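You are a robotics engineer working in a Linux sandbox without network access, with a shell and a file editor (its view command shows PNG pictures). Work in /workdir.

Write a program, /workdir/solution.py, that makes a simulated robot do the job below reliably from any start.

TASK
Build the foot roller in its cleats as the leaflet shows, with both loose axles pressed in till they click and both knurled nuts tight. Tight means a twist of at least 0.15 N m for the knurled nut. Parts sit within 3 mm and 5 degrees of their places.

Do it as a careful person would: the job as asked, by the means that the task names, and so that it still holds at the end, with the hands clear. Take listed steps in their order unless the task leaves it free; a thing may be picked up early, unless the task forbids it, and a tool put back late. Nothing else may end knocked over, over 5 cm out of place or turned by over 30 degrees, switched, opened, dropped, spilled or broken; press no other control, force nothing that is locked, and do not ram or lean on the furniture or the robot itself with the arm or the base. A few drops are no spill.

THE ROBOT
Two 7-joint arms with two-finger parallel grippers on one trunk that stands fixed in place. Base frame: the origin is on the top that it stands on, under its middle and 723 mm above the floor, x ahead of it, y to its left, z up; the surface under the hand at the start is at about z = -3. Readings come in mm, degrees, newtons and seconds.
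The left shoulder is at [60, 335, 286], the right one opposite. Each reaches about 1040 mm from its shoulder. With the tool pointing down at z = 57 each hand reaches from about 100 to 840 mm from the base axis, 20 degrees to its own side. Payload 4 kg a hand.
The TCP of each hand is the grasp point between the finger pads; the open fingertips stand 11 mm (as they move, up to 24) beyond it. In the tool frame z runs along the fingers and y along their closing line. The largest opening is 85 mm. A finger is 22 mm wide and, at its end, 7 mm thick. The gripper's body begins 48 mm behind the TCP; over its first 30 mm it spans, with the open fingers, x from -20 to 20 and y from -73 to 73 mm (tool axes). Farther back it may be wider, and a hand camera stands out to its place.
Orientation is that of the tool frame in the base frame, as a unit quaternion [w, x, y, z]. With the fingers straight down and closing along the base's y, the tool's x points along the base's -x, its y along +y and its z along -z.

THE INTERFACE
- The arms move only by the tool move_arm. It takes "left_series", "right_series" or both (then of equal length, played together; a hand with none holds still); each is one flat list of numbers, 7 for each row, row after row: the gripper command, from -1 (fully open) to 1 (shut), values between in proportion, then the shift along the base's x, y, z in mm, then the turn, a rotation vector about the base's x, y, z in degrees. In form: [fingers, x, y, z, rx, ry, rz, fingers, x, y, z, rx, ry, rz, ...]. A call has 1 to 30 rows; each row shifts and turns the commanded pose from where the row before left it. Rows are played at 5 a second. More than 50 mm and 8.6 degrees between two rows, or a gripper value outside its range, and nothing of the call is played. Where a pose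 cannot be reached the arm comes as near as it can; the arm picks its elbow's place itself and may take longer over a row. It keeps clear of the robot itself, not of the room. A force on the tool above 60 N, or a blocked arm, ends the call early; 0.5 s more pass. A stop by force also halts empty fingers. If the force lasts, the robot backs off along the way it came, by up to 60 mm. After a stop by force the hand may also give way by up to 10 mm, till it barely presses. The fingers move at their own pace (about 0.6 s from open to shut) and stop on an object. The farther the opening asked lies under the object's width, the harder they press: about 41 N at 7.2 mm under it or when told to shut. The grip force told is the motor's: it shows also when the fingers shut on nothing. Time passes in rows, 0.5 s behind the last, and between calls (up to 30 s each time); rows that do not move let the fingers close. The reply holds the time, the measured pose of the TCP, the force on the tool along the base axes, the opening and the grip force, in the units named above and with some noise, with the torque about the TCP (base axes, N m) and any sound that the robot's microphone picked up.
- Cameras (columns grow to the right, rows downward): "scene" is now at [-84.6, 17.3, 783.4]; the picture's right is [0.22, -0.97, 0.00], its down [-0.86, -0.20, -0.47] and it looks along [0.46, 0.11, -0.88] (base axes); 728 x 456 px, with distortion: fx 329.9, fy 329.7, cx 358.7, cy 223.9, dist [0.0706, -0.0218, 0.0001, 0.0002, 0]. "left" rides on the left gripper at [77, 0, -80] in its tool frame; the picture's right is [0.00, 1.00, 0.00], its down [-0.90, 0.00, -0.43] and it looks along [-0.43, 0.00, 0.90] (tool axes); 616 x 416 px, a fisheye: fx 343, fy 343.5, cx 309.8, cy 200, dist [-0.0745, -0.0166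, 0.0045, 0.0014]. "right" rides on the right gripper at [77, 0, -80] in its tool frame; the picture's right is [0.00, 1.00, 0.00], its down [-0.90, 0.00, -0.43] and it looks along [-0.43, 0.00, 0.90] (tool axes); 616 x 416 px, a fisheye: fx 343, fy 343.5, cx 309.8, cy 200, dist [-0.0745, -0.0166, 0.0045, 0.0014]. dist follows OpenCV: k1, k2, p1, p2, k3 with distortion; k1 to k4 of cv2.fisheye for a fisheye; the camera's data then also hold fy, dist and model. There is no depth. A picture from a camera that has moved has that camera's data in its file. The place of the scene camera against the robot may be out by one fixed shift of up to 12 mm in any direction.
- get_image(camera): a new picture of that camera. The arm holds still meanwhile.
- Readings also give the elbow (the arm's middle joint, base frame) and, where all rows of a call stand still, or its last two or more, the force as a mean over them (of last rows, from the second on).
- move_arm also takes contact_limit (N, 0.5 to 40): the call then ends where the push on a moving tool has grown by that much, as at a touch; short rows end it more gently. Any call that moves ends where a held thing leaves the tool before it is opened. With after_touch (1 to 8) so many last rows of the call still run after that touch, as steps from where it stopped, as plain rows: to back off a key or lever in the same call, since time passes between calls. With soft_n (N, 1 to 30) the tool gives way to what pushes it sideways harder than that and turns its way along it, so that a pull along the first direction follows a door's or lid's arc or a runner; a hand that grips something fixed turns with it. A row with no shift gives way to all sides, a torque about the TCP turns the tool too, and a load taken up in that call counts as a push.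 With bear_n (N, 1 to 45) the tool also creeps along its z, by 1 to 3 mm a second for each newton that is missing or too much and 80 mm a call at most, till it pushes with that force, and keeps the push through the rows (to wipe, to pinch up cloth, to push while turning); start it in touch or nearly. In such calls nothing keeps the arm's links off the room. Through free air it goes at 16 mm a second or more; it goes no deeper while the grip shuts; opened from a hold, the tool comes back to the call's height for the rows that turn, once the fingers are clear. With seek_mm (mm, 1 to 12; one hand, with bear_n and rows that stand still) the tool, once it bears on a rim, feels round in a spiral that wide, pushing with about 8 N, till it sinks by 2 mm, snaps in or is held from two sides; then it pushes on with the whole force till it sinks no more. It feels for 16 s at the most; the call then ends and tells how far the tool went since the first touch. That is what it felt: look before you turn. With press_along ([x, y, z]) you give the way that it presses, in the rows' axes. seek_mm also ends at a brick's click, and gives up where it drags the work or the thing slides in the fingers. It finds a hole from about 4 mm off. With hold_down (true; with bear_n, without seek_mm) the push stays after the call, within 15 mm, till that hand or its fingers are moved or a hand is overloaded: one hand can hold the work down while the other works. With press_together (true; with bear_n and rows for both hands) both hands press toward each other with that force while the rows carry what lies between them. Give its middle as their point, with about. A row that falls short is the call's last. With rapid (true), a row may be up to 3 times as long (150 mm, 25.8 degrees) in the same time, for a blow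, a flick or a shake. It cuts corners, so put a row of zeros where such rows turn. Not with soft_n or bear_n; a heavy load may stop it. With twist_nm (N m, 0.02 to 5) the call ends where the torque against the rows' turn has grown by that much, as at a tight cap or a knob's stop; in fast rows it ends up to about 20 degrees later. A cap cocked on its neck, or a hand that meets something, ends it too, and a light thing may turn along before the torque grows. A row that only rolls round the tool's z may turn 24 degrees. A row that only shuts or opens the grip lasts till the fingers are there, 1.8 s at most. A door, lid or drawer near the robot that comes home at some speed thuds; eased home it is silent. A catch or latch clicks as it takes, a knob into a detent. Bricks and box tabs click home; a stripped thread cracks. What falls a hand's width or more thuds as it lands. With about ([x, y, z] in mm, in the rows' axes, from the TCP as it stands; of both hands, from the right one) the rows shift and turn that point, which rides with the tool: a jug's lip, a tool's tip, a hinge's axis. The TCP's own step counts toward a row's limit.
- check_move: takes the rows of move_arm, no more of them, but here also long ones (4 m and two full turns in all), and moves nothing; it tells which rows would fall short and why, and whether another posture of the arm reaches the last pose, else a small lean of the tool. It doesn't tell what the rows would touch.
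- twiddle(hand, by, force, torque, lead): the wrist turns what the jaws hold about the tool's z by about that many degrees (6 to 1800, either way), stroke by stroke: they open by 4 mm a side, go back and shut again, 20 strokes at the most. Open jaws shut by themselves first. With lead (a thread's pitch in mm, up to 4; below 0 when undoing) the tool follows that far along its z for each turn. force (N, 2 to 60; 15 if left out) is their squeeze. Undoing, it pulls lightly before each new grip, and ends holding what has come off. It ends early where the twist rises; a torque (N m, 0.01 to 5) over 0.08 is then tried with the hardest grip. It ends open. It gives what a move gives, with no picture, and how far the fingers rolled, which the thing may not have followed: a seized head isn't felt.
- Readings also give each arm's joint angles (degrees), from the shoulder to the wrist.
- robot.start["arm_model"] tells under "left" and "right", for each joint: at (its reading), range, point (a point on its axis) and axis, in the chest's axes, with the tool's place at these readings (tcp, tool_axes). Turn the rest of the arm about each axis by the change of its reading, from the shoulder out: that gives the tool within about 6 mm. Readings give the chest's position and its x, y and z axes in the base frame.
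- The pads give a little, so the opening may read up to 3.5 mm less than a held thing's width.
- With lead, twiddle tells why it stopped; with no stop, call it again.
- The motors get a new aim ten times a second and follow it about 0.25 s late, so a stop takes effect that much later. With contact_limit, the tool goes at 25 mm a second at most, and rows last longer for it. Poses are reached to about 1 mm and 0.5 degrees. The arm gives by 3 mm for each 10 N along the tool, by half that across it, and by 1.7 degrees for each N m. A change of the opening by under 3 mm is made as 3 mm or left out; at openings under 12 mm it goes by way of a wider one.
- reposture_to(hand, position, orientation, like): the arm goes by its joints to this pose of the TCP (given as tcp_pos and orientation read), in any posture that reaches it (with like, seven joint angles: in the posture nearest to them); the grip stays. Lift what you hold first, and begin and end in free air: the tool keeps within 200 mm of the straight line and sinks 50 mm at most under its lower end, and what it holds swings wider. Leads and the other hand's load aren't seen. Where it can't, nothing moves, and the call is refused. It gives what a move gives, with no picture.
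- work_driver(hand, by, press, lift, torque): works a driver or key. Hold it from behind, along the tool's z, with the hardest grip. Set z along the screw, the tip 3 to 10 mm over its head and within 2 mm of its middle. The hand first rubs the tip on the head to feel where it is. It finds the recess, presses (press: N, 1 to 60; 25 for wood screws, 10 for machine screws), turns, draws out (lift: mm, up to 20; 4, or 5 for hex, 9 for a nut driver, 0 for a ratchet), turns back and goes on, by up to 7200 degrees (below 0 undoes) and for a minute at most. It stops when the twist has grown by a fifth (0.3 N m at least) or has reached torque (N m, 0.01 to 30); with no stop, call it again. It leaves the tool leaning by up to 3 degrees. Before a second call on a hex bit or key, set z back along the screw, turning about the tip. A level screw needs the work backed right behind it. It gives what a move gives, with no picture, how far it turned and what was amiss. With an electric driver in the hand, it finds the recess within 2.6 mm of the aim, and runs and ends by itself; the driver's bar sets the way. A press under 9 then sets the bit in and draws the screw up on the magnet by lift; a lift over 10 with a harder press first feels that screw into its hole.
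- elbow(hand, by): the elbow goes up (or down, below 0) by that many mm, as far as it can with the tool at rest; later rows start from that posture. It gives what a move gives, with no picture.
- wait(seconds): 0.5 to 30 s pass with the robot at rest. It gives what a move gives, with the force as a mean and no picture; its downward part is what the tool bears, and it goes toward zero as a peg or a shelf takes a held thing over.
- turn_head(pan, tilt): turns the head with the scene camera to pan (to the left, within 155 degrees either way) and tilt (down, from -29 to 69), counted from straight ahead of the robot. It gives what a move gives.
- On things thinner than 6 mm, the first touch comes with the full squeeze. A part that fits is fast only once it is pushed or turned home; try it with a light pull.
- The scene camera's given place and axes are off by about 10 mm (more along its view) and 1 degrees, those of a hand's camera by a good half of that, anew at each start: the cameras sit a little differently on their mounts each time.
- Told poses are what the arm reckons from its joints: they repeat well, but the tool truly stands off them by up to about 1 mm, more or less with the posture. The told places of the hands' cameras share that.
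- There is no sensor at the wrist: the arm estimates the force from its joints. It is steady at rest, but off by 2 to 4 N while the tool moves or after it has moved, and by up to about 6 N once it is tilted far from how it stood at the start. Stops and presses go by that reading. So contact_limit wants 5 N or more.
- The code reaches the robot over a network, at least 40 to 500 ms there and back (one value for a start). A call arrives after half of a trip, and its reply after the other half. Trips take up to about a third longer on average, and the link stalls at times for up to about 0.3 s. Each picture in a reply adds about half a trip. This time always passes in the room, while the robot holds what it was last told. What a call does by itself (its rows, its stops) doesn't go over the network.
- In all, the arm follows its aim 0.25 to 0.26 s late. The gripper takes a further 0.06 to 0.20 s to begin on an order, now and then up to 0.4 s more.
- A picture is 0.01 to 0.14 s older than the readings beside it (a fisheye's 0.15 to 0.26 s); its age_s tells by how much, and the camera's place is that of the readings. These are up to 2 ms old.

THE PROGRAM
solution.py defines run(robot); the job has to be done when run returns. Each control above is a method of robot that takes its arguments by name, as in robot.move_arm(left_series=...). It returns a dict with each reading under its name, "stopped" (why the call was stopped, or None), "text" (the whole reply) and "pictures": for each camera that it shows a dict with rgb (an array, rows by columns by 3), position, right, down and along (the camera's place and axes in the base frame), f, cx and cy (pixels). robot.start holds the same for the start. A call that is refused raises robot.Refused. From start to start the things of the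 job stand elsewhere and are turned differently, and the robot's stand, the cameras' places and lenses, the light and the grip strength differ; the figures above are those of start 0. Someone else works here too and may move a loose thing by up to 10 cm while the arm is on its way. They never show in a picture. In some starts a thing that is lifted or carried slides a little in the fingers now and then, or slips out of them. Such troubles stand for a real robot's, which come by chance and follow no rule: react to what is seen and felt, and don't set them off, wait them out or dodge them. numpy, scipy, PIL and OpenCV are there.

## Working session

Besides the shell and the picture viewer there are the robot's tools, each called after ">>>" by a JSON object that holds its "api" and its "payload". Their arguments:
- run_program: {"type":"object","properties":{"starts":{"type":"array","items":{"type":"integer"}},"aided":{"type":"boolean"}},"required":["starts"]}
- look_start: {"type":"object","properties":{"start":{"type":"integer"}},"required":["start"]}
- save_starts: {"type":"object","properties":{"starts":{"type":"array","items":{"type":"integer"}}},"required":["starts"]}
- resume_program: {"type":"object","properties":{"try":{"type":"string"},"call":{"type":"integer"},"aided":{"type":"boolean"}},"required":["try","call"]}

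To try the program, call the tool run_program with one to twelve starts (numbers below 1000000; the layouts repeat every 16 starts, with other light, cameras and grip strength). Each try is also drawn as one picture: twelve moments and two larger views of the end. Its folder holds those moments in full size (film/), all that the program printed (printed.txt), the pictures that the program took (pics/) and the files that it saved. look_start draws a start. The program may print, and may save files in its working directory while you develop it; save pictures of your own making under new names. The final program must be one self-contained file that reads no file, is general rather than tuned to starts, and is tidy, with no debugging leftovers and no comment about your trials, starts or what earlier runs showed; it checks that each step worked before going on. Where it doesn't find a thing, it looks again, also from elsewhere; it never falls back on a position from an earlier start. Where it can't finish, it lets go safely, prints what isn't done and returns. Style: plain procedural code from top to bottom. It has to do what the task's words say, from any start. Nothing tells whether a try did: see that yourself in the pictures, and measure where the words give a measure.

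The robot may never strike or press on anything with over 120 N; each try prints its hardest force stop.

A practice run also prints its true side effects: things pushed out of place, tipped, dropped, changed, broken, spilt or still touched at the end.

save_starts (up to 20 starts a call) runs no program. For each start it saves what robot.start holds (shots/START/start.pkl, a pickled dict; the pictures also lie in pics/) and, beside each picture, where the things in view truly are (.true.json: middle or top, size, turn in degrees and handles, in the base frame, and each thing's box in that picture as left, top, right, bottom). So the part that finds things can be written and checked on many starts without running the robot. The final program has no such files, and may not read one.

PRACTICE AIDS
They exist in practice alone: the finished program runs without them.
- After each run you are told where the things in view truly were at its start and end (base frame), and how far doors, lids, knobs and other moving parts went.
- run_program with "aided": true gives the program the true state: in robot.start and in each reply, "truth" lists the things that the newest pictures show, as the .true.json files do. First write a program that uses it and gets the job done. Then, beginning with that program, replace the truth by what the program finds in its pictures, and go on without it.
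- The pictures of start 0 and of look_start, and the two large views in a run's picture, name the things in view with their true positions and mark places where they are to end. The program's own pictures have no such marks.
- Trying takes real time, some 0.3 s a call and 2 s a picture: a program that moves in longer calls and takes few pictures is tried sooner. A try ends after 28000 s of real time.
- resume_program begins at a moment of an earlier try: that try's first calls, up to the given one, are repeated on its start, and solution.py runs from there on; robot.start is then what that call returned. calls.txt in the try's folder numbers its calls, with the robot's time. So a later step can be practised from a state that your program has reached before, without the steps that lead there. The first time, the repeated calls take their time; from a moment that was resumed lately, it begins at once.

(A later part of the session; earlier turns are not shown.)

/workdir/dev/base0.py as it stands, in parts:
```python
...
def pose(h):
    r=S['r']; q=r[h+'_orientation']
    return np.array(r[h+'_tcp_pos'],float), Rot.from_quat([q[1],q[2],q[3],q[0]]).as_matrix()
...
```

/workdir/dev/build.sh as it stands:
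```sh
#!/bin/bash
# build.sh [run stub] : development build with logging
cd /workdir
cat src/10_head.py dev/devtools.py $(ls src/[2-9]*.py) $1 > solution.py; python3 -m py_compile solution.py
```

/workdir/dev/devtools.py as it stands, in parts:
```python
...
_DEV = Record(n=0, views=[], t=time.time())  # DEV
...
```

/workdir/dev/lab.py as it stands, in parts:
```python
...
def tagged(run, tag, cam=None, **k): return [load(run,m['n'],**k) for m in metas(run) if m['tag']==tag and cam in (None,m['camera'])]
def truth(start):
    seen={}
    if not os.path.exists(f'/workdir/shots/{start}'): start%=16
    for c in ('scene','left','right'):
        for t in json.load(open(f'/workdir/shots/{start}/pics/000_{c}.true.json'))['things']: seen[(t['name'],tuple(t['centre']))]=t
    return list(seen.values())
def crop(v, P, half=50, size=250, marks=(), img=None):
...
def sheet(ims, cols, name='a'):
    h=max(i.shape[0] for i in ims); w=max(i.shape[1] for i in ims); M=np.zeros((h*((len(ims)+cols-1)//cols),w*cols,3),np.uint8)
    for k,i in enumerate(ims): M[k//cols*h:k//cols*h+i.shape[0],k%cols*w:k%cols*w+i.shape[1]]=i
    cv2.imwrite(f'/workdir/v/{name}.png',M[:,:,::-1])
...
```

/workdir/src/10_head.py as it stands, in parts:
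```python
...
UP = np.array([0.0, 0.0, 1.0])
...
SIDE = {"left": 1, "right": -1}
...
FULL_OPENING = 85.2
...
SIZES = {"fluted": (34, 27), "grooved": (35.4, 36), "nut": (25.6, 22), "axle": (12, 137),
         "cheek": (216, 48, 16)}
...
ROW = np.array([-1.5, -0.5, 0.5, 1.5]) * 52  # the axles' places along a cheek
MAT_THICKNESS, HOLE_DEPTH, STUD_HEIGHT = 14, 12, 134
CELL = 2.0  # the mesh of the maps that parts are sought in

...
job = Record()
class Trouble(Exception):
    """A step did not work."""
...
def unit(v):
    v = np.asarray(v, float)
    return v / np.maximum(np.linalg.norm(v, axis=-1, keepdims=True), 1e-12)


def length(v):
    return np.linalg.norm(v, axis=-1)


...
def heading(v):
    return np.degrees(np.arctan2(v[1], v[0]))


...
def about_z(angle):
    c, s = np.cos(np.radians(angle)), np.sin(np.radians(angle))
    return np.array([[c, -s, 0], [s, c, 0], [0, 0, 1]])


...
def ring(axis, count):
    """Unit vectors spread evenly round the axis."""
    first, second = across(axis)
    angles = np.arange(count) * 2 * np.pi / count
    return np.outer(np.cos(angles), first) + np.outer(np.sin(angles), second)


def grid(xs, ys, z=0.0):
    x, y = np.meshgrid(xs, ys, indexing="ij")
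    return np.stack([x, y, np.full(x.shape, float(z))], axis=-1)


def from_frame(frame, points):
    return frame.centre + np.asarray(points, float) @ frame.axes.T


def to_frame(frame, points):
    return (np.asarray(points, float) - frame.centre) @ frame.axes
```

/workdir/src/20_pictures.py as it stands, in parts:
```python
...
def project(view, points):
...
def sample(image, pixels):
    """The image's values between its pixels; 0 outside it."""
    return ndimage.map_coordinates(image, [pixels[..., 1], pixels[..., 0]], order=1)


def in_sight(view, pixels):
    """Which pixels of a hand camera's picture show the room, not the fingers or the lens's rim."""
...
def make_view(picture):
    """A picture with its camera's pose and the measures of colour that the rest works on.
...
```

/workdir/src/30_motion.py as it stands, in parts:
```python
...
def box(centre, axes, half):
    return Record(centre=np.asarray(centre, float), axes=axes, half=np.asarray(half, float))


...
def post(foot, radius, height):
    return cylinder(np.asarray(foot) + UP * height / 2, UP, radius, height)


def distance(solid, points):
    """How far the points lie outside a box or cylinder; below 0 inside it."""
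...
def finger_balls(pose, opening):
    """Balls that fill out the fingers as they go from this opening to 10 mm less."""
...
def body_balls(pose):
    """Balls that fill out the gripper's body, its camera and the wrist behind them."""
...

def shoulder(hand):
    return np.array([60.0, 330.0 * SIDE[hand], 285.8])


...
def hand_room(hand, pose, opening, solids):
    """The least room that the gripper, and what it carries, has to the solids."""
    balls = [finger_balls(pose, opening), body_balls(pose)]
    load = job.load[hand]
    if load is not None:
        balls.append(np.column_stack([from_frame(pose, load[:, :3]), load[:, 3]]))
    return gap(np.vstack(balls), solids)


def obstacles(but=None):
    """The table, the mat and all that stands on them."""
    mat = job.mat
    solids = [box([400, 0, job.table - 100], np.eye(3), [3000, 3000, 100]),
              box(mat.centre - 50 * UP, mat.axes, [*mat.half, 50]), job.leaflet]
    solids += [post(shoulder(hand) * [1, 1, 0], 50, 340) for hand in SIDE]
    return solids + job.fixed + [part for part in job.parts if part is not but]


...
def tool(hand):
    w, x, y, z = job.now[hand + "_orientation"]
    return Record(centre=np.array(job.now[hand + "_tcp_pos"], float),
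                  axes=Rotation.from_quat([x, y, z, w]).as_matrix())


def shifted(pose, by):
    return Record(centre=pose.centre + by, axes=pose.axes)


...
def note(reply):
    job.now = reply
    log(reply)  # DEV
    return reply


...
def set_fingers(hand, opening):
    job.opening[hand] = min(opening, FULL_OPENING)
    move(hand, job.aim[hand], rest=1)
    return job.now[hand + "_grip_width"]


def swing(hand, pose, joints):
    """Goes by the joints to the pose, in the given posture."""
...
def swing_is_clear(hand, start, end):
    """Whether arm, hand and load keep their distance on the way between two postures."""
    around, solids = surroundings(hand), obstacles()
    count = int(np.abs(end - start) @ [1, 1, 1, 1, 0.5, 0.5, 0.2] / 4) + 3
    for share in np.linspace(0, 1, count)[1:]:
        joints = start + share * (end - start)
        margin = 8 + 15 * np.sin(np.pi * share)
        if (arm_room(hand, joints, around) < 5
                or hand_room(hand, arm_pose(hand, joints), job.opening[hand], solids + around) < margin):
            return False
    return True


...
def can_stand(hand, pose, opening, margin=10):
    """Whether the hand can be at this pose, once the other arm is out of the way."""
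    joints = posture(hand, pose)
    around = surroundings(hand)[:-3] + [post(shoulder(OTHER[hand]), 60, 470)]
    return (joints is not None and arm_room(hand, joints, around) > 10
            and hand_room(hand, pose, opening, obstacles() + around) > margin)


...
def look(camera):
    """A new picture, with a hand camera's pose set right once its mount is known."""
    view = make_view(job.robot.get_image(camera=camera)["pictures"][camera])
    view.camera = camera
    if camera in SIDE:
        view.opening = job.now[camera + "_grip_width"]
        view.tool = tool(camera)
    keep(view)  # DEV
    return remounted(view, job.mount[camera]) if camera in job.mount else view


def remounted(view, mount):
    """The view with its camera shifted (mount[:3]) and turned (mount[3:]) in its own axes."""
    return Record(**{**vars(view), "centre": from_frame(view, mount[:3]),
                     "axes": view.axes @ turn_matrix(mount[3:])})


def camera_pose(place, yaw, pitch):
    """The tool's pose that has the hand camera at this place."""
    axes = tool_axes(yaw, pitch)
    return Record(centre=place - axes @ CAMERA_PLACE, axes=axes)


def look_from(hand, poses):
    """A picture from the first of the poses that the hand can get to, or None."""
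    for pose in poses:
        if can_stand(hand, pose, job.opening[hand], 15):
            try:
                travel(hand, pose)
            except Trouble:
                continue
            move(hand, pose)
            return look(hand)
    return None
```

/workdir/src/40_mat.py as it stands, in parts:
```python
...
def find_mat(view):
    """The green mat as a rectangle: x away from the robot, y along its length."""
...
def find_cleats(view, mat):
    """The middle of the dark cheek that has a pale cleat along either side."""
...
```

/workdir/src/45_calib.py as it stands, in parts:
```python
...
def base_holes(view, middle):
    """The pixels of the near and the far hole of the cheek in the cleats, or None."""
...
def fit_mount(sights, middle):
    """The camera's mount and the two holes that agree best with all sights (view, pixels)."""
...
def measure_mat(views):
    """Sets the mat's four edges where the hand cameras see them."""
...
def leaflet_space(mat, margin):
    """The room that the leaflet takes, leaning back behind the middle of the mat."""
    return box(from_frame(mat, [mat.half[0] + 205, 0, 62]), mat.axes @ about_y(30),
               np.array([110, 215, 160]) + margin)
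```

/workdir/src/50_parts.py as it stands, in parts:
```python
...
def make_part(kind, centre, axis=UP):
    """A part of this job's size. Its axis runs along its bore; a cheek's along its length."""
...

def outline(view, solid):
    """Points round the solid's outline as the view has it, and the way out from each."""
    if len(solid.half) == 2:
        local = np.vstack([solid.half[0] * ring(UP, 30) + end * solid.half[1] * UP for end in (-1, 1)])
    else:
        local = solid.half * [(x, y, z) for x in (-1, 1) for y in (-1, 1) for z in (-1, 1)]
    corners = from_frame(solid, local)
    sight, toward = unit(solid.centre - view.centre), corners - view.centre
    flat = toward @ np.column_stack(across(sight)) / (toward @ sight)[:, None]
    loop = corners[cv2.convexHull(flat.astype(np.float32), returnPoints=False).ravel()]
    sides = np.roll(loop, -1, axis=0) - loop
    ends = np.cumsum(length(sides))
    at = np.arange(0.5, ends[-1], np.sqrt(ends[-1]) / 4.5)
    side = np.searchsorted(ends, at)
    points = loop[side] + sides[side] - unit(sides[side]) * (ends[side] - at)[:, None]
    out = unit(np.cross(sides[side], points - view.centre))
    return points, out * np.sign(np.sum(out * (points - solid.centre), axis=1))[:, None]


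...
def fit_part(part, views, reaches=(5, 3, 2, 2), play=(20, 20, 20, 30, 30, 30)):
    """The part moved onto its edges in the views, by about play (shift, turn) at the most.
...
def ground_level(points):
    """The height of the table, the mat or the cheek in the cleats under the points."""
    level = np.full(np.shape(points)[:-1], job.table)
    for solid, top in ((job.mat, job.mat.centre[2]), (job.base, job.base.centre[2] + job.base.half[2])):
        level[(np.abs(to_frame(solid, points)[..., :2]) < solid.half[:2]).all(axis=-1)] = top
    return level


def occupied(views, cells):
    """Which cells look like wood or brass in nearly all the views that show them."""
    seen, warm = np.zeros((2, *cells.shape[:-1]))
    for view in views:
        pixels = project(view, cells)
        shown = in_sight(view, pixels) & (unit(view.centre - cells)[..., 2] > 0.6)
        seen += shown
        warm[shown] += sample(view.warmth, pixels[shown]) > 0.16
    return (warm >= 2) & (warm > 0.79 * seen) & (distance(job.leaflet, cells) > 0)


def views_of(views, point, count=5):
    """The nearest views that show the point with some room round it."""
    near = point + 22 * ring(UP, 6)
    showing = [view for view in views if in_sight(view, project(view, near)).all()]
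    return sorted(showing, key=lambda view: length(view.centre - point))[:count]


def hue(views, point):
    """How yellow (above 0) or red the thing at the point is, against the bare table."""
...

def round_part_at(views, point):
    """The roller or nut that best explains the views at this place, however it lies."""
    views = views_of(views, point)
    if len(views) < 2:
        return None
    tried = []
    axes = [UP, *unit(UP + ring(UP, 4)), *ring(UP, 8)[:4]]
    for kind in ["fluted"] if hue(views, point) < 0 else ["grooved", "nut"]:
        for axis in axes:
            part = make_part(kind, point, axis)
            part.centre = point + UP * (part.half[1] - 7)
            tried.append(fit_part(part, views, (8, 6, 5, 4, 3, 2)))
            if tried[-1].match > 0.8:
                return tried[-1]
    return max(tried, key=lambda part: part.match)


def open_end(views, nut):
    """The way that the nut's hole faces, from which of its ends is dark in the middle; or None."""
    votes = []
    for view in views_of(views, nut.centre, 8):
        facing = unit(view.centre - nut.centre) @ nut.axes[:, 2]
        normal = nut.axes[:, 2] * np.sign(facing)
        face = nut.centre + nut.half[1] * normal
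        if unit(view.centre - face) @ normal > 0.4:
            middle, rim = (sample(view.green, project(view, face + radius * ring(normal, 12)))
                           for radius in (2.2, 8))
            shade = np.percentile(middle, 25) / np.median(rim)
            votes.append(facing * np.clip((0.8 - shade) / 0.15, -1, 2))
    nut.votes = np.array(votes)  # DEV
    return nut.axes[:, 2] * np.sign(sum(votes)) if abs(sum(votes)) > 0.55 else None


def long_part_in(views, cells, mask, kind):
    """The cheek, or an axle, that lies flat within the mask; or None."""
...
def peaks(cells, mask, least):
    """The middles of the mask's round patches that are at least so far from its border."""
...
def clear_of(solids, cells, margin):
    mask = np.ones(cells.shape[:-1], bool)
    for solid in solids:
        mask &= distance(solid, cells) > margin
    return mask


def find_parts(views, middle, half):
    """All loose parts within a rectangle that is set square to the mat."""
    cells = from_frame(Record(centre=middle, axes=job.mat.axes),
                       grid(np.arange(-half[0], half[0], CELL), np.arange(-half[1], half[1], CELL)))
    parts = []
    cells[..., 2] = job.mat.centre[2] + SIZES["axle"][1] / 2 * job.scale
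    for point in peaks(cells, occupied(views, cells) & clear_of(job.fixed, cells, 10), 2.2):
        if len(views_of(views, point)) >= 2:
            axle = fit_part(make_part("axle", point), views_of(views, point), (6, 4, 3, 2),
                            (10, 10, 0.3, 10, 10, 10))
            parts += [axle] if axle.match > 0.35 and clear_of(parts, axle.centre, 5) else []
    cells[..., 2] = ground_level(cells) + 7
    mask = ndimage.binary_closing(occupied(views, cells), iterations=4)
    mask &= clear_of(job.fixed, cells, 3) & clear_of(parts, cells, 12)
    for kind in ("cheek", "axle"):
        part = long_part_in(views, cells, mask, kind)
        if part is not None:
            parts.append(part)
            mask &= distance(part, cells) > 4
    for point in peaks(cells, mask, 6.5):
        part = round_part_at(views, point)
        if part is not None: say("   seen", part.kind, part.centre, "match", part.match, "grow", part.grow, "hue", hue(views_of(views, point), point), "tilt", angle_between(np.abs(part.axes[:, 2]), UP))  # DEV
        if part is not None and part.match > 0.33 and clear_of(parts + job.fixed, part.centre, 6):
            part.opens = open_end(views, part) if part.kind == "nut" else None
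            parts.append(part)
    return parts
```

View /workdir/v/a.png

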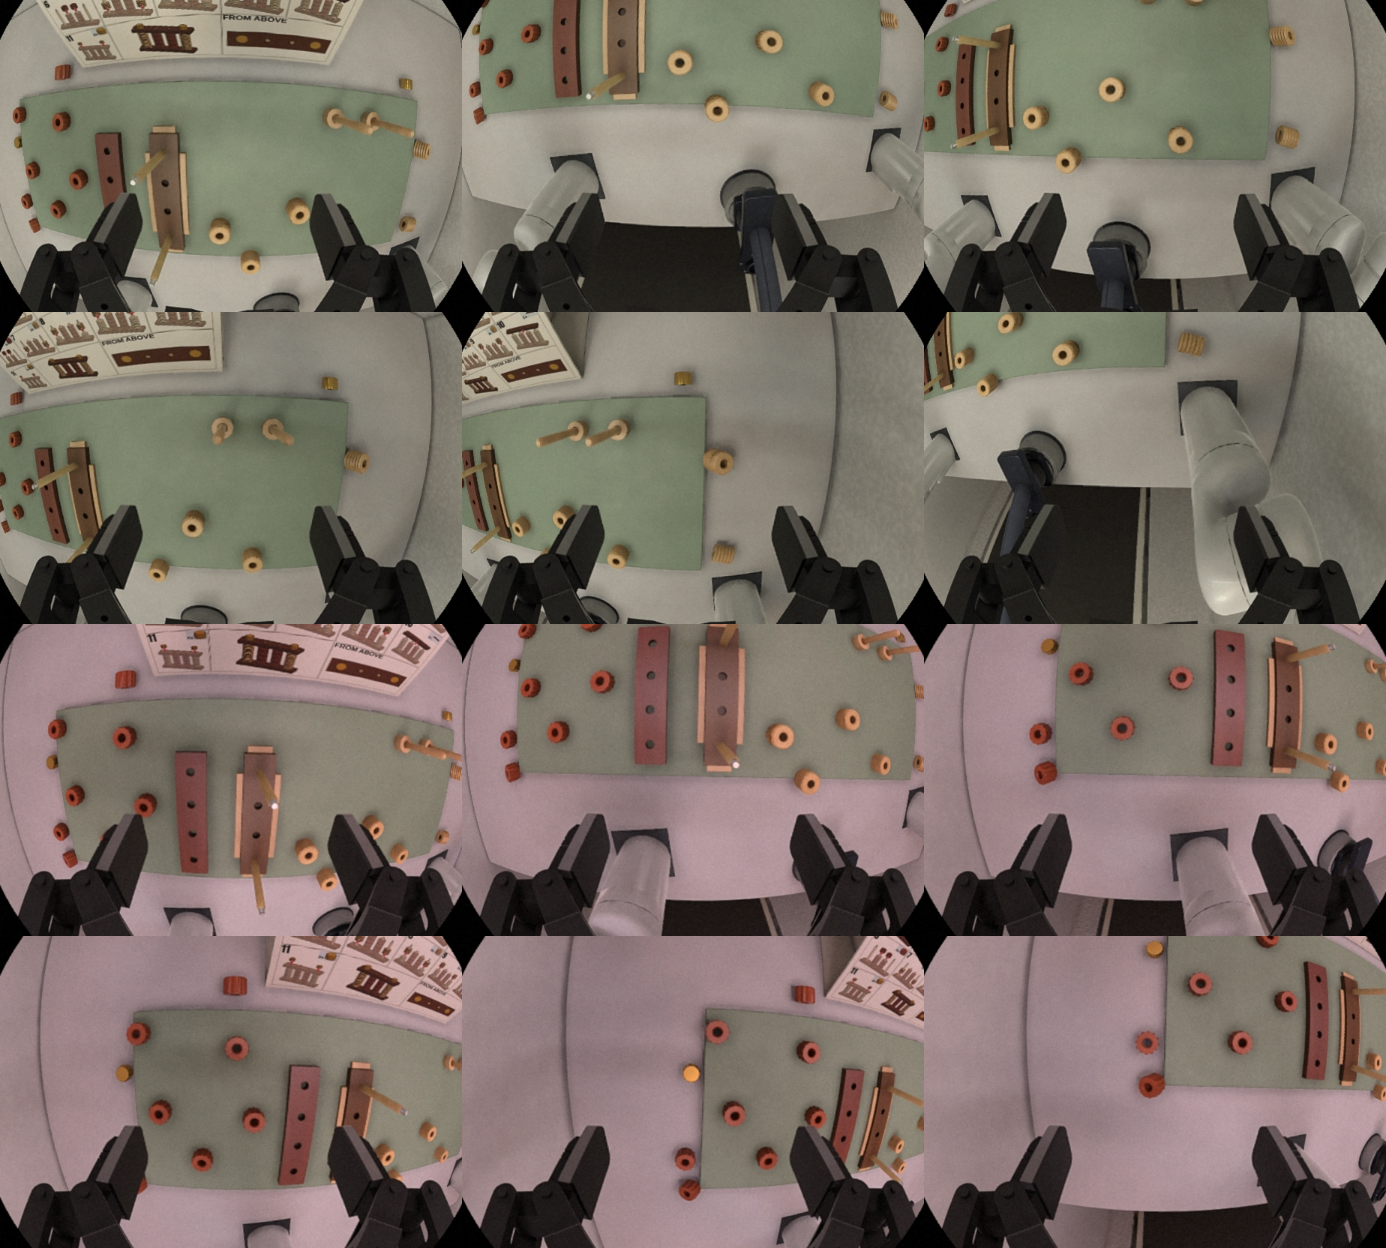

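```bash
cd /workdir && cat > /tmp/prep.py <<'E'
exec(open('dev/lab.py').read())
def prep(r):
  global say
  F={}; say0=say; say=lambda *a:0
  for h in SIDE:
    S=[(v,base_holes(v,job.c)) for v in tagged(r,'cal',h,state=True)+tagged(r,'survey',h)]
    F[h]=f=fit_mount([s for s in S if s[1] is not None],job.c)
  job.mount={h:F[h].mount for h in F}; V=tagged(r,'survey')
  job.scale=length(f.far-f.near)/52
  job.base=make_part('cheek',(f.near+f.far)/2-UP*8*job.scale,f.far-f.near); m=job.mat
  m.centre=m.centre+job.base.centre-job.c; m.centre[2]=f.near[2]-16*job.scale; job.table=m.centre[2]-14*job.scale; m.axes=job.base.axes; m.yaw=heading(f.far-f.near)
  measure_mat(V); job.leaflet=leaflet_space(m,3)
  job.fixed=[box(job.base.centre,job.base.axes,job.base.half+[10,10,0])]+[post(from_frame(job.base,[x*job.scale,0,0]),6,142) for x in ROW[[0,3]]]
  say=say0
  return V
E
cat > /tmp/p.py <<'E'
exec(open('/tmp/prep.py').read())
ims=[]
for r,st in (('006_start0',0),('006_start13',13)):
  V=prep(r); m=job.mat
  cells=from_frame(m,grid(np.arange(-200,200,2.),np.arange(-450,450,2.)))
  seen,warm=np.zeros((2,*cells.shape[:-1]))
  for z in (40,65,90,115):
    c=cells+UP*z*job.scale
    for v in V:
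      px=project(v,c); sh=in_sight(v,px)&(unit(v.centre-c)[...,2]>0.55); seen+=sh; warm[sh]+=np.clip(sample(v.warmth,px[sh])/0.25,0,1)
  sc=warm/np.maximum(seen,10)
  ims.append(cv2.applyColorMap((np.clip(sc,0,1)*255).astype(np.uint8)[::-1,::-1],cv2.COLORMAP_JET)[:,:,::-1])
  T=[t for t in truth(st) if 'axle' in t['name']]; print(T[0]['centre'],T[0]['size'],T[0].get('tilt'),'mat z',m.centre[2],job.scale)
  for p in peaks(cells,sc>0.8,2):
    p=p+UP*137/2*job.scale; vs=views_of(V,p)
    a=fit_part(make_part('axle',p),vs,(4,3,2),(10,10,0.3,10,10,10)); say(p,a.centre,a.axes[:,2],a.match,a.grow,[v.n for v in vs])
    if clear_of(job.fixed,p,10): ims.append(np.hstack([crop(v,p,55,225,[(outline(v,a)[0],(0,0,255))]) for v in vs[:2]]))
sheet(ims,3)
for s in range(60):
    T=truth(s)
    o=[(t['name'][:6],t.get('tilt')) for t in T if ('axle' in t['name'] or 'cheek' in t['name']) and t.get('tilt')]
    if o: print(s,o)
E
python3 /tmp/p.py
```

```text
[426.0, -94.0, 76.0] [12.0, 12.0, 131.0] 0 mat z 9.446017216352425 0.9604585389118873
[397.37 171.72  75.24] [396.87 170.09  75.2 ] [-0. -0.  1.] 0.31 -0.07 [21, 7, 24, 23, 10]
[248.35 188.84  75.24] [248.37 187.41  75.21] [-0. -0.  1.] 0.36 -0.08 [22, 8, 23, 21, 9]
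[426.85 -97.4   75.24] [424.76 -99.41  75.18] [0.03 0.09 1.  ] 0.38 0.23 [10, 7, 11, 21]
[ 417.1  -164.73   75.24] [ 418.   -165.53   75.12] [0. 0. 1.] 0.46 -0.19 [10, 11, 7, 21]
[272.43 188.09  75.24] [266.61 188.41  75.27] [0.02 0.01 1.  ] 0.08 -0.58 [22, 8, 23, 21, 9]
[278.78 173.27  75.24] [277.77 176.75  75.22] [0.03 0.05 1.  ] 0.04 0.01 [22, 8, 21, 23, 9]
[460.0, -2.0, 80.0] [12.0, 12.0, 133.0] 0 mat z 13.096588294604155 0.9719145772875254
[315.19 241.39  79.67] [320.81 241.7   79.66] [-0.07 -0.03  1.  ] 0.04 -0.22 [21, 8, 20, 22, 9]
[384.48 255.48  79.67] [384.51 256.07  79.69] [-0. -0.  1.] 0.31 -0.0 [21, 8, 20, 22, 9]
[459.72  -2.56  79.67] [460.16  -2.49  79.48] [-0.  0.  1.] 0.43 -0.17 [10, 7, 11, 20, 21]
[232.74 246.58  79.67] [233.41 246.93  79.68] [-0. -0.  1.] 0.42 -0.1 [21, 8, 22, 20, 9]
[463.94 -74.44  79.67] [464.45 -75.45  79.45] [-0.    0.01  1.  ] 0.51 -0.21 [10, 11, 7, 8, 20]
[547.11  78.69  79.67] [549.84  80.9   79.66] [-0.1   0.04  0.99] 0.0 1.44 [10, 7, 20, 11, 23]
[546.18  94.67  79.67] [549.    95.47  79.67] [-0.1 -0.   1. ] 0.0 1.48 [7, 10, 20, 11, 23]
[545.24 110.64  79.67] [548.06 112.51  79.64] [-0.1  -0.03  1.  ] 0.0 1.45 [7, 10, 20, 11, 23]
[544.3  126.61  79.67] [547.16 127.25  79.65] [-0.1  -0.01  0.99] 0.0 1.32 [7, 10, 20, 11, 23]
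[374.54 493.3   79.67] [377.76 491.97  79.68] [-0.01 -0.07  1.  ] 0.07 -0.24 [22, 23, 25, 21, 8]
```

View /workdir/v/a.png

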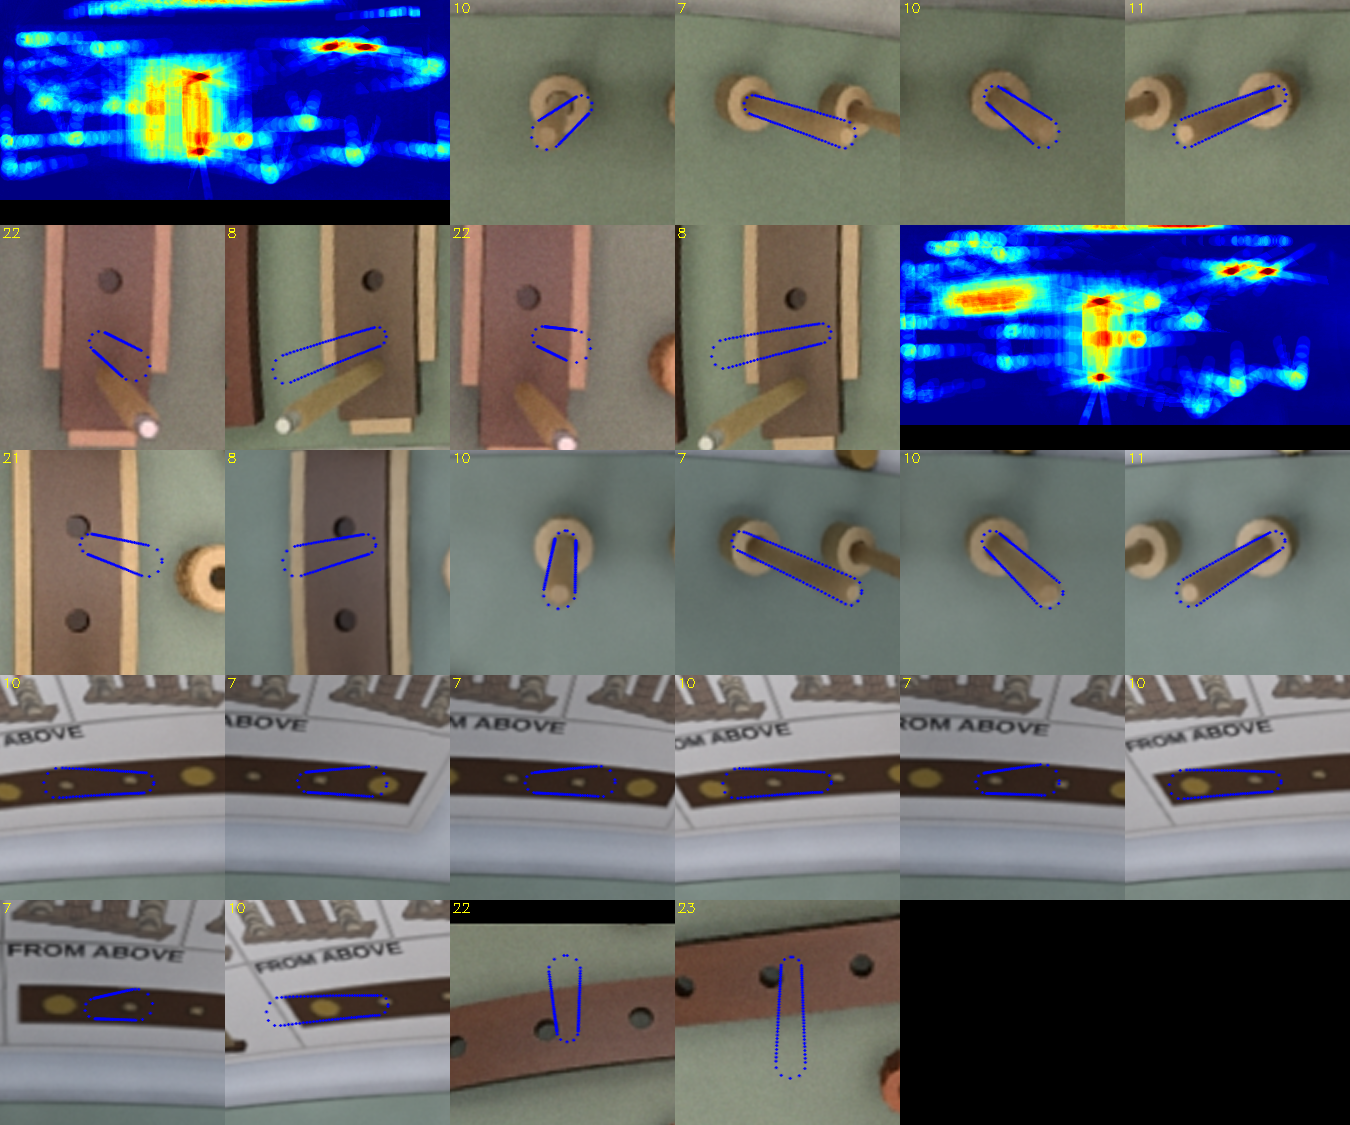

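```bash
cd /workdir && python3 - <<'E'
import re
p='src/50_parts.py'; s=open(p).read()
a=s.index('def occupied'); b=s.index('def views_of')
s=s[:a]+'''def occupied(views, cells, heights):
    """Which cells look like wood or brass, at these heights, in nearly all views that show them."""
    seen, warm = np.zeros((2, *cells.shape[:-1]))
    for height in heights:
        points = cells + height * UP
        for view in views:
            pixels = project(view, points)
            shown = in_sight(view, pixels) & (unit(view.centre - points)[..., 2] > 0.6)
            seen += shown
            warm[shown] += sample(view.warmth, pixels[shown]) > 0.16
    return (warm >= 2 * len(heights)) & (warm > 0.79 * seen) & (distance(job.leaflet, cells) > 0)


'''+s[b:]
a=s.index('def round_part_at'); b=s.index('def open_end')
s=s[:a]+'''def standing(kind, point):
    """A part that stands upright on the ground at this point."""
    part = make_part(kind, point)
    part.centre = np.array([*point[:2], ground_level(point[None])[0] + part.half[-1]])
    return part


def round_part_at(views, point):
    """The roller or nut that best explains the views at this place, however it lies."""
    views = views_of(views, point)
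    if len(views) < 2:
        return None
    kinds = ["fluted"] if hue(views, point) < 0.04 else ["grooved", "nut"]
    tried = []
    for kind in kinds:
        for level in set(ground_level(point + 10 * ring(UP, 8))):
            part = make_part(kind, point)
            part.centre = np.array([*point[:2], level + part.half[1]])
            tried.append(fit_part(part, views, (8, 5, 3, 2), UPRIGHT))
    upright = max(tried, key=lambda part: part.match)
    if upright.match > 0.68:
        return upright
    for kind in kinds:
        for axis in [*unit(1.5 * UP + ring(UP, 4) @ job.mat.axes.T), *ring(UP, 8)[:4] @ job.mat.axes.T]:
            part = make_part(kind, standing(kind, point).centre, axis)
            part = fit_part(part, views, (8, 6, 5, 4, 3, 2))
            tried += [part] if tilt_of(part) > 10 and part.match > upright.match + 0.06 else []
    return max(tried, key=lambda part: part.match)


'''+s[b:]
a=s.index('def find_parts')
s=s[:a]+'''def standing_axles(views, cells):
    """The axles that stand in their sockets. A socket is noted as a fixed thing."""
    axles = []
    mask = occupied(views, cells, (40, 65, 90, 115)) & (distance(job.base, cells) > 15)
    for point in peaks(cells, mask, 2.2):
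        near = views_of(views, point + 70 * UP)
        if len(near) >= 2:
            axle = fit_part(standing("axle", point), near, (5, 3, 2), UPRIGHT)
            if axle.match > 0.27 and clear_of(axles, axle.centre, 15):
                axles.append(axle)
                foot = axle.centre - axle.half[1] * UP
                if clear_of(job.sockets, foot, 0):
                    job.sockets.append(post(foot, 16.5 * job.scale, 25))
    return axles


def find_parts(views, middle, half):
    """All loose parts within a rectangle that is set square to the mat."""
    cells = from_frame(Record(centre=middle, axes=job.mat.axes),
                       grid(np.arange(-half[0], half[0], CELL), np.arange(-half[1], half[1], CELL)))
    cells[..., 2] = ground_level(cells)
    parts = standing_axles(views, cells)
    mask = ndimage.binary_closing(occupied(views, cells, [7]), iterations=4)
    cells += 7 * UP
    mask &= clear_of(job.fixed + job.sockets, cells, 4)
    for kind in ("cheek", "axle"):
        part = long_part_in(views, cells, mask, kind)
        if part is not None:
            parts.append(part)
            mask &= distance(part, cells) > 4
    for point in peaks(cells, mask, 6.5):
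        part = round_part_at(views, point)
        if part is not None and part.match <= 0.33: say("   poor", part.kind, part.centre, "match", part.match, "grow", part.grow, "tilt", tilt_of(part))  # DEV
        if part is not None and part.match > 0.33 and clear_of(parts + job.fixed, part.centre, 6):
            part.opens = open_end(views, part) if part.kind == "nut" else None
            part.hue = hue(views_of(views, point), point)  # DEV
            parts.append(part)
    for part in parts: say("   seen", part.kind, part.centre, "match", part.match, "grow", part.grow, "hue", getattr(part, "hue", ""), "tilt", tilt_of(part), getattr(part, "opens", ""), getattr(part, "votes", ""))  # DEV
    return parts
'''
s=s.replace('''def outline(view''','''def tilt_of(part):
    """How far the part's bore is from upright."""
    return np.degrees(np.arccos(min(abs(part.axes[2, 2]), 1)))


def outline(view''')
open(p,'w').write(s)

p='src/10_head.py'; s=open(p).read()
s=s.replace('''CELL = 2.0''','''GRIP_DEPTH = {"axle": 65, "fluted": 17, "grooved": 19, "cheek": 12, "nut": 14}
UPRIGHT = (20, 20, 0.3, 0.01, 0.01, 10)  # how far a standing part may shift and turn in a fit
CELL = 2.0''')
open(p,'w').write(s)

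p='src/30_motion.py'; s=open(p).read()
s=s.replace('''    balls = [finger_balls(pose, opening), body_balls(pose)]
    load = job.load[hand]
    if load is not None:
        balls.append(np.column_stack([from_frame(pose, load[:, :3]), load[:, 3]]))
''','''    balls = [finger_balls(pose, opening), body_balls(pose)]
    if job.held[hand] is not None:
        balls.append(part_balls(carried(pose, job.held[hand])))
''')
s=s.replace('''def shoulder(hand):''','''def part_balls(part):
    """Balls that fill out a part."""
    if part.kind == "cheek":
        radius = part.half[2]
        local = grid(np.linspace(-1, 1, 16), [-1, 0, 1]).reshape(-1, 3) * (part.half - radius)
    else:
        radius = 5.0
        local = np.vstack([(part.half[0] - radius) * ring(UP, 8) + level * (part.half[1] - radius) * UP
                           for level in np.linspace(-1, 1, 2 + int(part.half[1] / 7))])
    return np.column_stack([from_frame(part, local), np.full(len(local), radius)])


def carried(pose, held):
    """The part that is held so in the tool frame, in the base frame."""
    return Record(**{**vars(held), "centre": from_frame(pose, held.centre), "axes": pose.axes @ held.axes})


def in_hand(pose, part):
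    """The part in the tool frame."""
    return Record(**{**vars(part), "centre": to_frame(pose, part.centre), "axes": pose.axes.T @ part.axes})


def shoulder(hand):''')
s=s.replace('job.opening[hand], solids + around','width(hand), solids + around').replace('can_stand(hand, pose, job.opening[hand], 15)','can_stand(hand, pose, width(hand), 15)')
s=s.replace('''def shifted(pose, by):''','''def width(hand):
    return job.now[hand + "_grip_width"]


def shifted(pose, by):''')
s=s.replace('''    return job.now[hand + "_grip_width"]


def swing(''','''    return width(hand)


def swing(''').replace('view.opening = job.now[camera + "_grip_width"]','view.opening = width(camera)')
s=s.replace('return solids + job.fixed + [','return solids + job.fixed + job.sockets + [')
open(p,'w').write(s)
E
grep -n "width" src/20_pictures.py src/40_mat.py src/50_parts.py
cat > src/55_survey.py <<'E'


# ------------------------------------------------------------------ getting to know the workplace

def find_workplace():
    """Finds the mat and the cleats roughly, with the head's camera. Returns the cleats' middle."""
    view = make_view(job.now["pictures"]["scene"])
    for pan in (15, 0, 30, -15, 15):
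        job.mat = find_mat(view)
        cleats = None if job.mat is None else find_cleats(view, job.mat)
        if cleats is not None:
            job.table = job.mat.centre[2] - MAT_THICKNESS
            job.leaflet = leaflet_space(job.mat, 15)
            job.fixed = [box(job.mat.centre, job.mat.axes, [*job.mat.half, 160])]
            return cleats
        note(job.robot.turn_head(pan=pan, tilt=60))
        view = look("scene")
    raise Trouble("the mat with the cleats is not to be seen")


def view_of_cleats(hand, cleats, turn, pitch, place):
    """A picture of the cleats with the hand so turned and its camera at about this place."""
    yaw = heading(cleats - shoulder(hand)) + 180 + turn
    return look_from(hand, [camera_pose(cleats + about_z(yaw) @ (np.array(place) * [near, near, 1] + up * UP),
                                        yaw, pitch * near)
                            for near in (1, 0.7, 0.4, 0) for up in (0, 25, 50, 90)])


def view_from_above(hand, spot, height=380):
    """A picture down on the ground from about over this spot."""
    away = unit((spot - shoulder(hand)) * [1, 1, 0])
    return look_from(hand, [camera_pose(spot + aside * away + (height + up) * UP, job.mat.yaw + 180, pitch)
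                            for aside in (0, 50, -50, 100, -100, 160, -160) for up in (0, -40, 40)
                            for pitch in (-12, 0, 12)])


def views_of_half(hand, shift=0):
    """Pictures of the hand's half of the mat and of the table round it."""
    spots = [(130, 70), (-40, 70), (-40, 240), (130, 240), (150, 410), (0, 430)]
    views = [view_from_above(hand, from_frame(job.mat, [x + shift, SIDE[hand] * (y + abs(shift)), 0]))
             for x, y in spots]
    return [view for view in views if view is not None]


def calibrate(hand, cleats):
    """Finds the hand camera's mount, and the base cheek as this arm has it, from the two holes.

    Returns the pictures of this hand's half of the table, which serve for both.
    """
    _DEV.tag = "cal"  # DEV
    stands = [(90, 0, (-30, 150, 255)), (90, 25, (-110, -130, 230)), (90, -20, (-130, 0, 280)),
              (-90, -20, (-130, 0, 280)), (-90, 25, (-110, 130, 230)), (-90, 0, (-30, -150, 255))]
    views = [view_of_cleats(hand, cleats, *stand) for stand in stands[::-SIDE[hand]]]
    _DEV.tag = "survey"  # DEV
    half = views_of_half(hand)
    for turn in (0, 50, -50, None):
        sights = [(view, base_holes(view, cleats)) for view in views + half if view is not None]
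        sights = [sight for sight in sights if sight[1] is not None]
        fit = fit_mount(sights, cleats) if len(sights) >= 4 else None
        if fit is not None: say("   doubt", fit.doubt, [s[0].n for s in sights])  # DEV
        if fit is not None and np.sum(fit.misses < 1) >= 5 and fit.doubt < (2 if turn is None else 0.8):
            break
        if turn is None:
            raise Trouble(f"the {hand} camera does not find the holes of the base cheek")
        views += [view_of_cleats(hand, cleats, turn, pitch, place) for _, pitch, place in stands[:3]]
    job.mount[hand] = fit.mount
    job.top[hand] = Record(centre=(fit.near + fit.far) / 2, axes=about_z(heading(fit.far - fit.near)),
                           scale=length(fit.far - fit.near) / (ROW[2] - ROW[1]))
    return [remounted(view, fit.mount) for view in half]


def learn_workplace():
    """Finds the cleats, the mat and all loose parts."""
    cleats = find_workplace()
    views = calibrate("left", cleats) + calibrate("right", cleats)
    left, right = job.top["left"], job.top["right"]
    job.scale = (left.scale + right.scale) / 2
    thickness = SIZES["cheek"][2] * job.scale
    job.base = make_part("cheek", (left.centre + right.centre - thickness * UP) / 2,
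                         left.axes[:, 0] + right.axes[:, 0])
    mat = job.mat
    mat.centre = np.array([*(mat.centre + job.base.centre - cleats)[:2], job.base.centre[2] - thickness / 2])
    mat.axes, mat.yaw = job.base.axes, heading(job.base.axes[:, 0])
    job.table = mat.centre[2] - MAT_THICKNESS * job.scale
    measure_mat(views)
    job.leaflet = leaflet_space(mat, 3)
    job.fixed = [box(job.base.centre, job.base.axes, job.base.half + [10, 10, 0])]
    job.fixed += [post(from_frame(job.base, [x * job.scale, 0, thickness / 2]), 6, STUD_HEIGHT * job.scale)
                  for x in ROW[[0, 3]]]
    say("scale", job.scale, "mat", mat.centre, mat.half, "left-right", left.centre - right.centre)  # DEV
    job.parts = find_parts(views, mat.centre, mat.half + 200)
E
cat > dev/run_collect.py <<'E'


def run(robot):
    vars(job).clear()
    job.robot, job.now = robot, robot.start
    job.aim = {hand: tool(hand) for hand in SIDE}
    job.opening = dict.fromkeys(SIDE, FULL_OPENING)
    job.held, job.parked = dict.fromkeys(SIDE), dict.fromkeys(SIDE, False)
    job.mount, job.top, job.parts, job.sockets = {}, {}, [], []
    import os; print(os.getcwd(), os.path.exists('/workdir/src/10_head.py'))
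    learn_workplace()
    look("right")
E
dev/build.sh dev/run_collect.py
```

```text
src/20_pictures.py:45:    height, width = view.red.shape
src/20_pictures.py:46:    inside = (pixels > 3).all(axis=-1) & (pixels < [width - 4, height - 12]).all(axis=-1)
src/40_mat.py:16:    centre, (width, depth), angle = cv2.minAreaRect(cells[mask][:, :2].astype(np.float32))
src/40_mat.py:17:    if width < depth:
src/40_mat.py:18:        width, depth, angle = depth, width, angle + 90
src/40_mat.py:19:    if not (740 < width < 930 and 260 < depth < 390):
src/40_mat.py:23:                  half=np.array([depth, width]) / 2)
src/50_parts.py:192:    span, width = np.sort(SIZES[kind])[::-1][:2] * job.scale
src/50_parts.py:197:        inside = (along < span / 2) & (aside < width / 2 - 1)
src/50_parts.py:198:        beside = (along < span / 2 + 14) & (aside < width / 2 + 14) & ~inside
```

>>> {"api": "run_program", "payload": {"starts": [0]}}

```text
start 0: the program ran to its end; ended at 160 s after 92 calls; force stops 0; side effects: none; picture: runs/007_start0/film.png
truly, at the start (base frame, mm): fluted roller middle [307.0, 573.0, 9.0], turned -11.0 degrees; fluted roller middle [299.0, 437.0, 23.0], turned -97.0 degrees; fluted roller middle [362.0, 350.0, 23.0], turned 83.0 degrees; fluted roller middle [244.0, 572.0, 16.0], turned -178.0 degrees; fluted roller middle [386.0, 491.0, 23.0], turned -152.0 degrees; fluted roller middle [509.0, 508.0, 23.0], turned -157.0 degrees; fluted roller middle [562.0, 361.0, 13.0], turned -96.0 degrees; fluted roller middle [472.0, 367.0, 23.0], turned 41.0 degrees; grooved roller middle [183.0, 53.0, 27.0], turned 60.0 degrees; grooved roller middle [280.0, -31.0, 27.0], turned 73.0 degrees; grooved roller middle [198.0, -120.0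, 27.0], turned -109.0 degrees; grooved roller middle [256.0, 99.0, 27.0], turned 16.0 degrees; grooved roller middle [182.0, -306.0, 13.0], turned -18.0 degrees; grooved roller middle [353.0, -308.0, 20.0], turned -140.0 degrees; drilled cheek middle [334.0, 279.0, 18.0], turned -7.0 degrees; wooden axle middle [426.0, -94.0, 76.0], turned -97.0 degrees
truly, at the end (base frame, mm): fluted roller middle [307.0, 573.0, 9.0], turned -11.0 degrees; fluted roller middle [299.0, 437.0, 23.0], turned -97.0 degrees; fluted roller middle [362.0, 350.0, 23.0], turned 83.0 degrees; fluted roller middle [244.0, 572.0, 16.0], turned -178.0 degrees; fluted roller middle [386.0, 491.0, 23.0], turned -152.0 degrees; fluted roller middle [509.0, 508.0, 23.0], turned -157.0 degrees; fluted roller middle [562.0, 361.0, 13.0], turned -96.0 degrees; fluted roller middle [472.0, 367.0, 23.0], turned 41.0 degrees; grooved roller middle [183.0, 53.0, 27.0], turned 60.0 degrees; grooved roller middle [280.0, -31.0, 27.0], turned 73.0 degrees; grooved roller middle [198.0, -120.0, 27.0], turned -109.0 degrees; grooved roller middle [256.0, 99.0, 27.0], turned 16.0 degrees; grooved roller middle [182.0, -306.0, 13.0], turned -18.0 degrees; grooved roller middle [353.0, -308.0, 20.0], turned -140.0 degrees; drilled cheek middle [334.0, 279.0, 18.0], turned -7.0 degrees; wooden axle middle [426.0, -94.0, 76.0], turned -97.0 degrees
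/workdir/runs/007_start0 True
```

```bash
cd /workdir; d=$(ls -d runs/* | tail -1); echo $d; cat $d/log.txt; tail -2 $d/calls.txt
```

```text
runs/007_start0
[72 v12] mount [-5.12  3.97  7.54 -0.28  0.82 -0.43] holes [297.85 181.51 347.39 175.71  25.72] worst [0.16 0.32 0.16 0.33 0.21 0.14 0.07 0.09 0.05] pitch 49.88 yaw -6.68
[72 v12]    doubt 0.99 [1, 2, 3, 4, 5, 7, 8, 9, 12]
[88 v15] mount [-4.7   2.85  7.59 -0.43  0.74 -0.43] holes [297.78 181.47 347.37 175.7   24.98] worst [0.24 0.34 0.07 0.4  0.27 0.39 0.08 0.33 0.15 0.2  0.16 0.07] pitch 49.93 yaw -6.64
[88 v15]    doubt 0.75 [1, 2, 3, 4, 5, 13, 14, 15, 7, 8, 9, 12]
[149 v27] mount [ 4.74  1.65 -3.02  0.07 -0.2   0.  ] holes [298.06 181.51 347.52 175.79  25.39] worst [0.21 0.12 0.23 0.16 0.16 0.1  0.25 0.15 0.08 0.09] pitch 49.79 yaw -6.59
[149 v27]    doubt 0.77 [16, 17, 18, 19, 20, 21, 22, 23, 24, 27]
[149 v27] scale 0.96 mat [346.2  127.72   9.84] [153.01 411.91] left-right [-0.21 -0.07 -0.41]
[149 v27]    poor fluted [286.98 186.37  38.21] match 0.03 grow -0.33 tilt 0.0
[149 v27]    poor fluted [322.92 171.99  45.31] match 0.11 grow 0.44 tilt 52.41
[149 v27]    poor fluted [365.13 171.82  36.58] match 0.1 grow -0.15 tilt 89.34
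[149 v27]    poor fluted [418.09 172.41  16.51] match 0.31 grow 1.01 tilt 77.74
[149 v27]    poor nut [221.12 183.86  13.09] match 0.33 grow 0.89 tilt 63.05
[149 v27]    poor fluted [226.4  193.37  12.51] match 0.29 grow 0.59 tilt 89.44
[149 v27]    poor fluted [260.71 199.13  11.34] match 0.17 grow 0.68 tilt 50.83
[149 v27]    poor fluted [381.8  189.34  16.04] match 0.24 grow -0.03 tilt 88.55
[149 v27]    poor fluted [258.65 172.8   18.61] match 0.17 grow 0.5 tilt 36.7
[149 v27]    poor fluted [377.37 154.74  13.58] match 0.25 grow 0.1 tilt 86.29
[149 v27]    seen axle [426.23 -94.04  75.42] match 0.4 grow -0.06 hue  tilt 0.0  
[149 v27]    seen axle [ 417.81 -165.33   75.34] match 0.48 grow -0.22 hue  tilt 0.0  
[149 v27]    seen cheek [334.29 278.8   17.52] match 0.67 grow 0.03 hue  tilt 1.76  
[149 v27]    seen grooved [ 198.45 -119.81   26.98] match 0.64 grow -0.01 hue 0.17 tilt 0.0 None 
[149 v27]    seen grooved [256.98  98.91  26.87] match 0.67 grow 0.17 hue 0.16 tilt 0.0 None 
[149 v27]    seen grooved [280.19 -30.63  26.94] match 0.69 grow 0.12 hue 0.18 tilt 0.0 None 
[149 v27]    seen fluted [471.98 366.64  22.57] match 0.6 grow -0.12 hue -0.2 tilt 0.0 None 
[149 v27]    seen fluted [299.49 437.24  22.78] match 0.51 grow -0.25 hue -0.18 tilt 0.0 None 
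[149 v27]    seen fluted [362.59 350.26  22.68] match 0.58 grow -0.15 hue -0.2 tilt 0.0 None 
[149 v27]    seen fluted [386.87 491.46  22.67] match 0.49 grow -0.25 hue -0.18 tilt 0.0 None 
[149 v27]    seen grooved [ 182.95 -305.83   13.55] match 0.74 grow -0.88 hue 0.14 tilt 88.36 None 
[149 v27]    seen fluted [509.32 508.49  22.67] match 0.49 grow -0.29 hue -0.16 tilt 0.0 None 
[149 v27]    seen grooved [ 353.88 -307.46   19.79] match 0.76 grow -0.53 hue 0.14 tilt 26.77 None 
[149 v27]    seen fluted [307.8  573.25   9.39] match 0.51 grow -0.43 hue -0.18 tilt 0.0 None 
[149 v27]    seen fluted [244.55 572.08  15.15] match 0.69 grow -0.42 hue -0.15 tilt 29.73 None 
[149 v27]    seen fluted [562.46 360.86  13.27] match 0.71 grow -0.27 hue -0.19 tilt 87.16 None 
[149 v27]    seen grooved [183.32  52.98  26.9 ] match 0.62 grow -0.15 hue 0.14 tilt 0.0 None 
[149 v27]    seen nut [450.86 549.59   6.41] match 0.69 grow -0.37 hue 0.25 tilt 0.0 [ 0. -0. -1.] [-0.99 -0.97 -0.9  -0.89 -0.74 -0.73 -0.62 -0.61]
[149 v27]    seen nut [ 482.21 -266.78   10.47] match 0.62 grow -0.71 hue 0.25 tilt 89.13 None []
91 149.4 s get_image
92 160.2 s get_image
```

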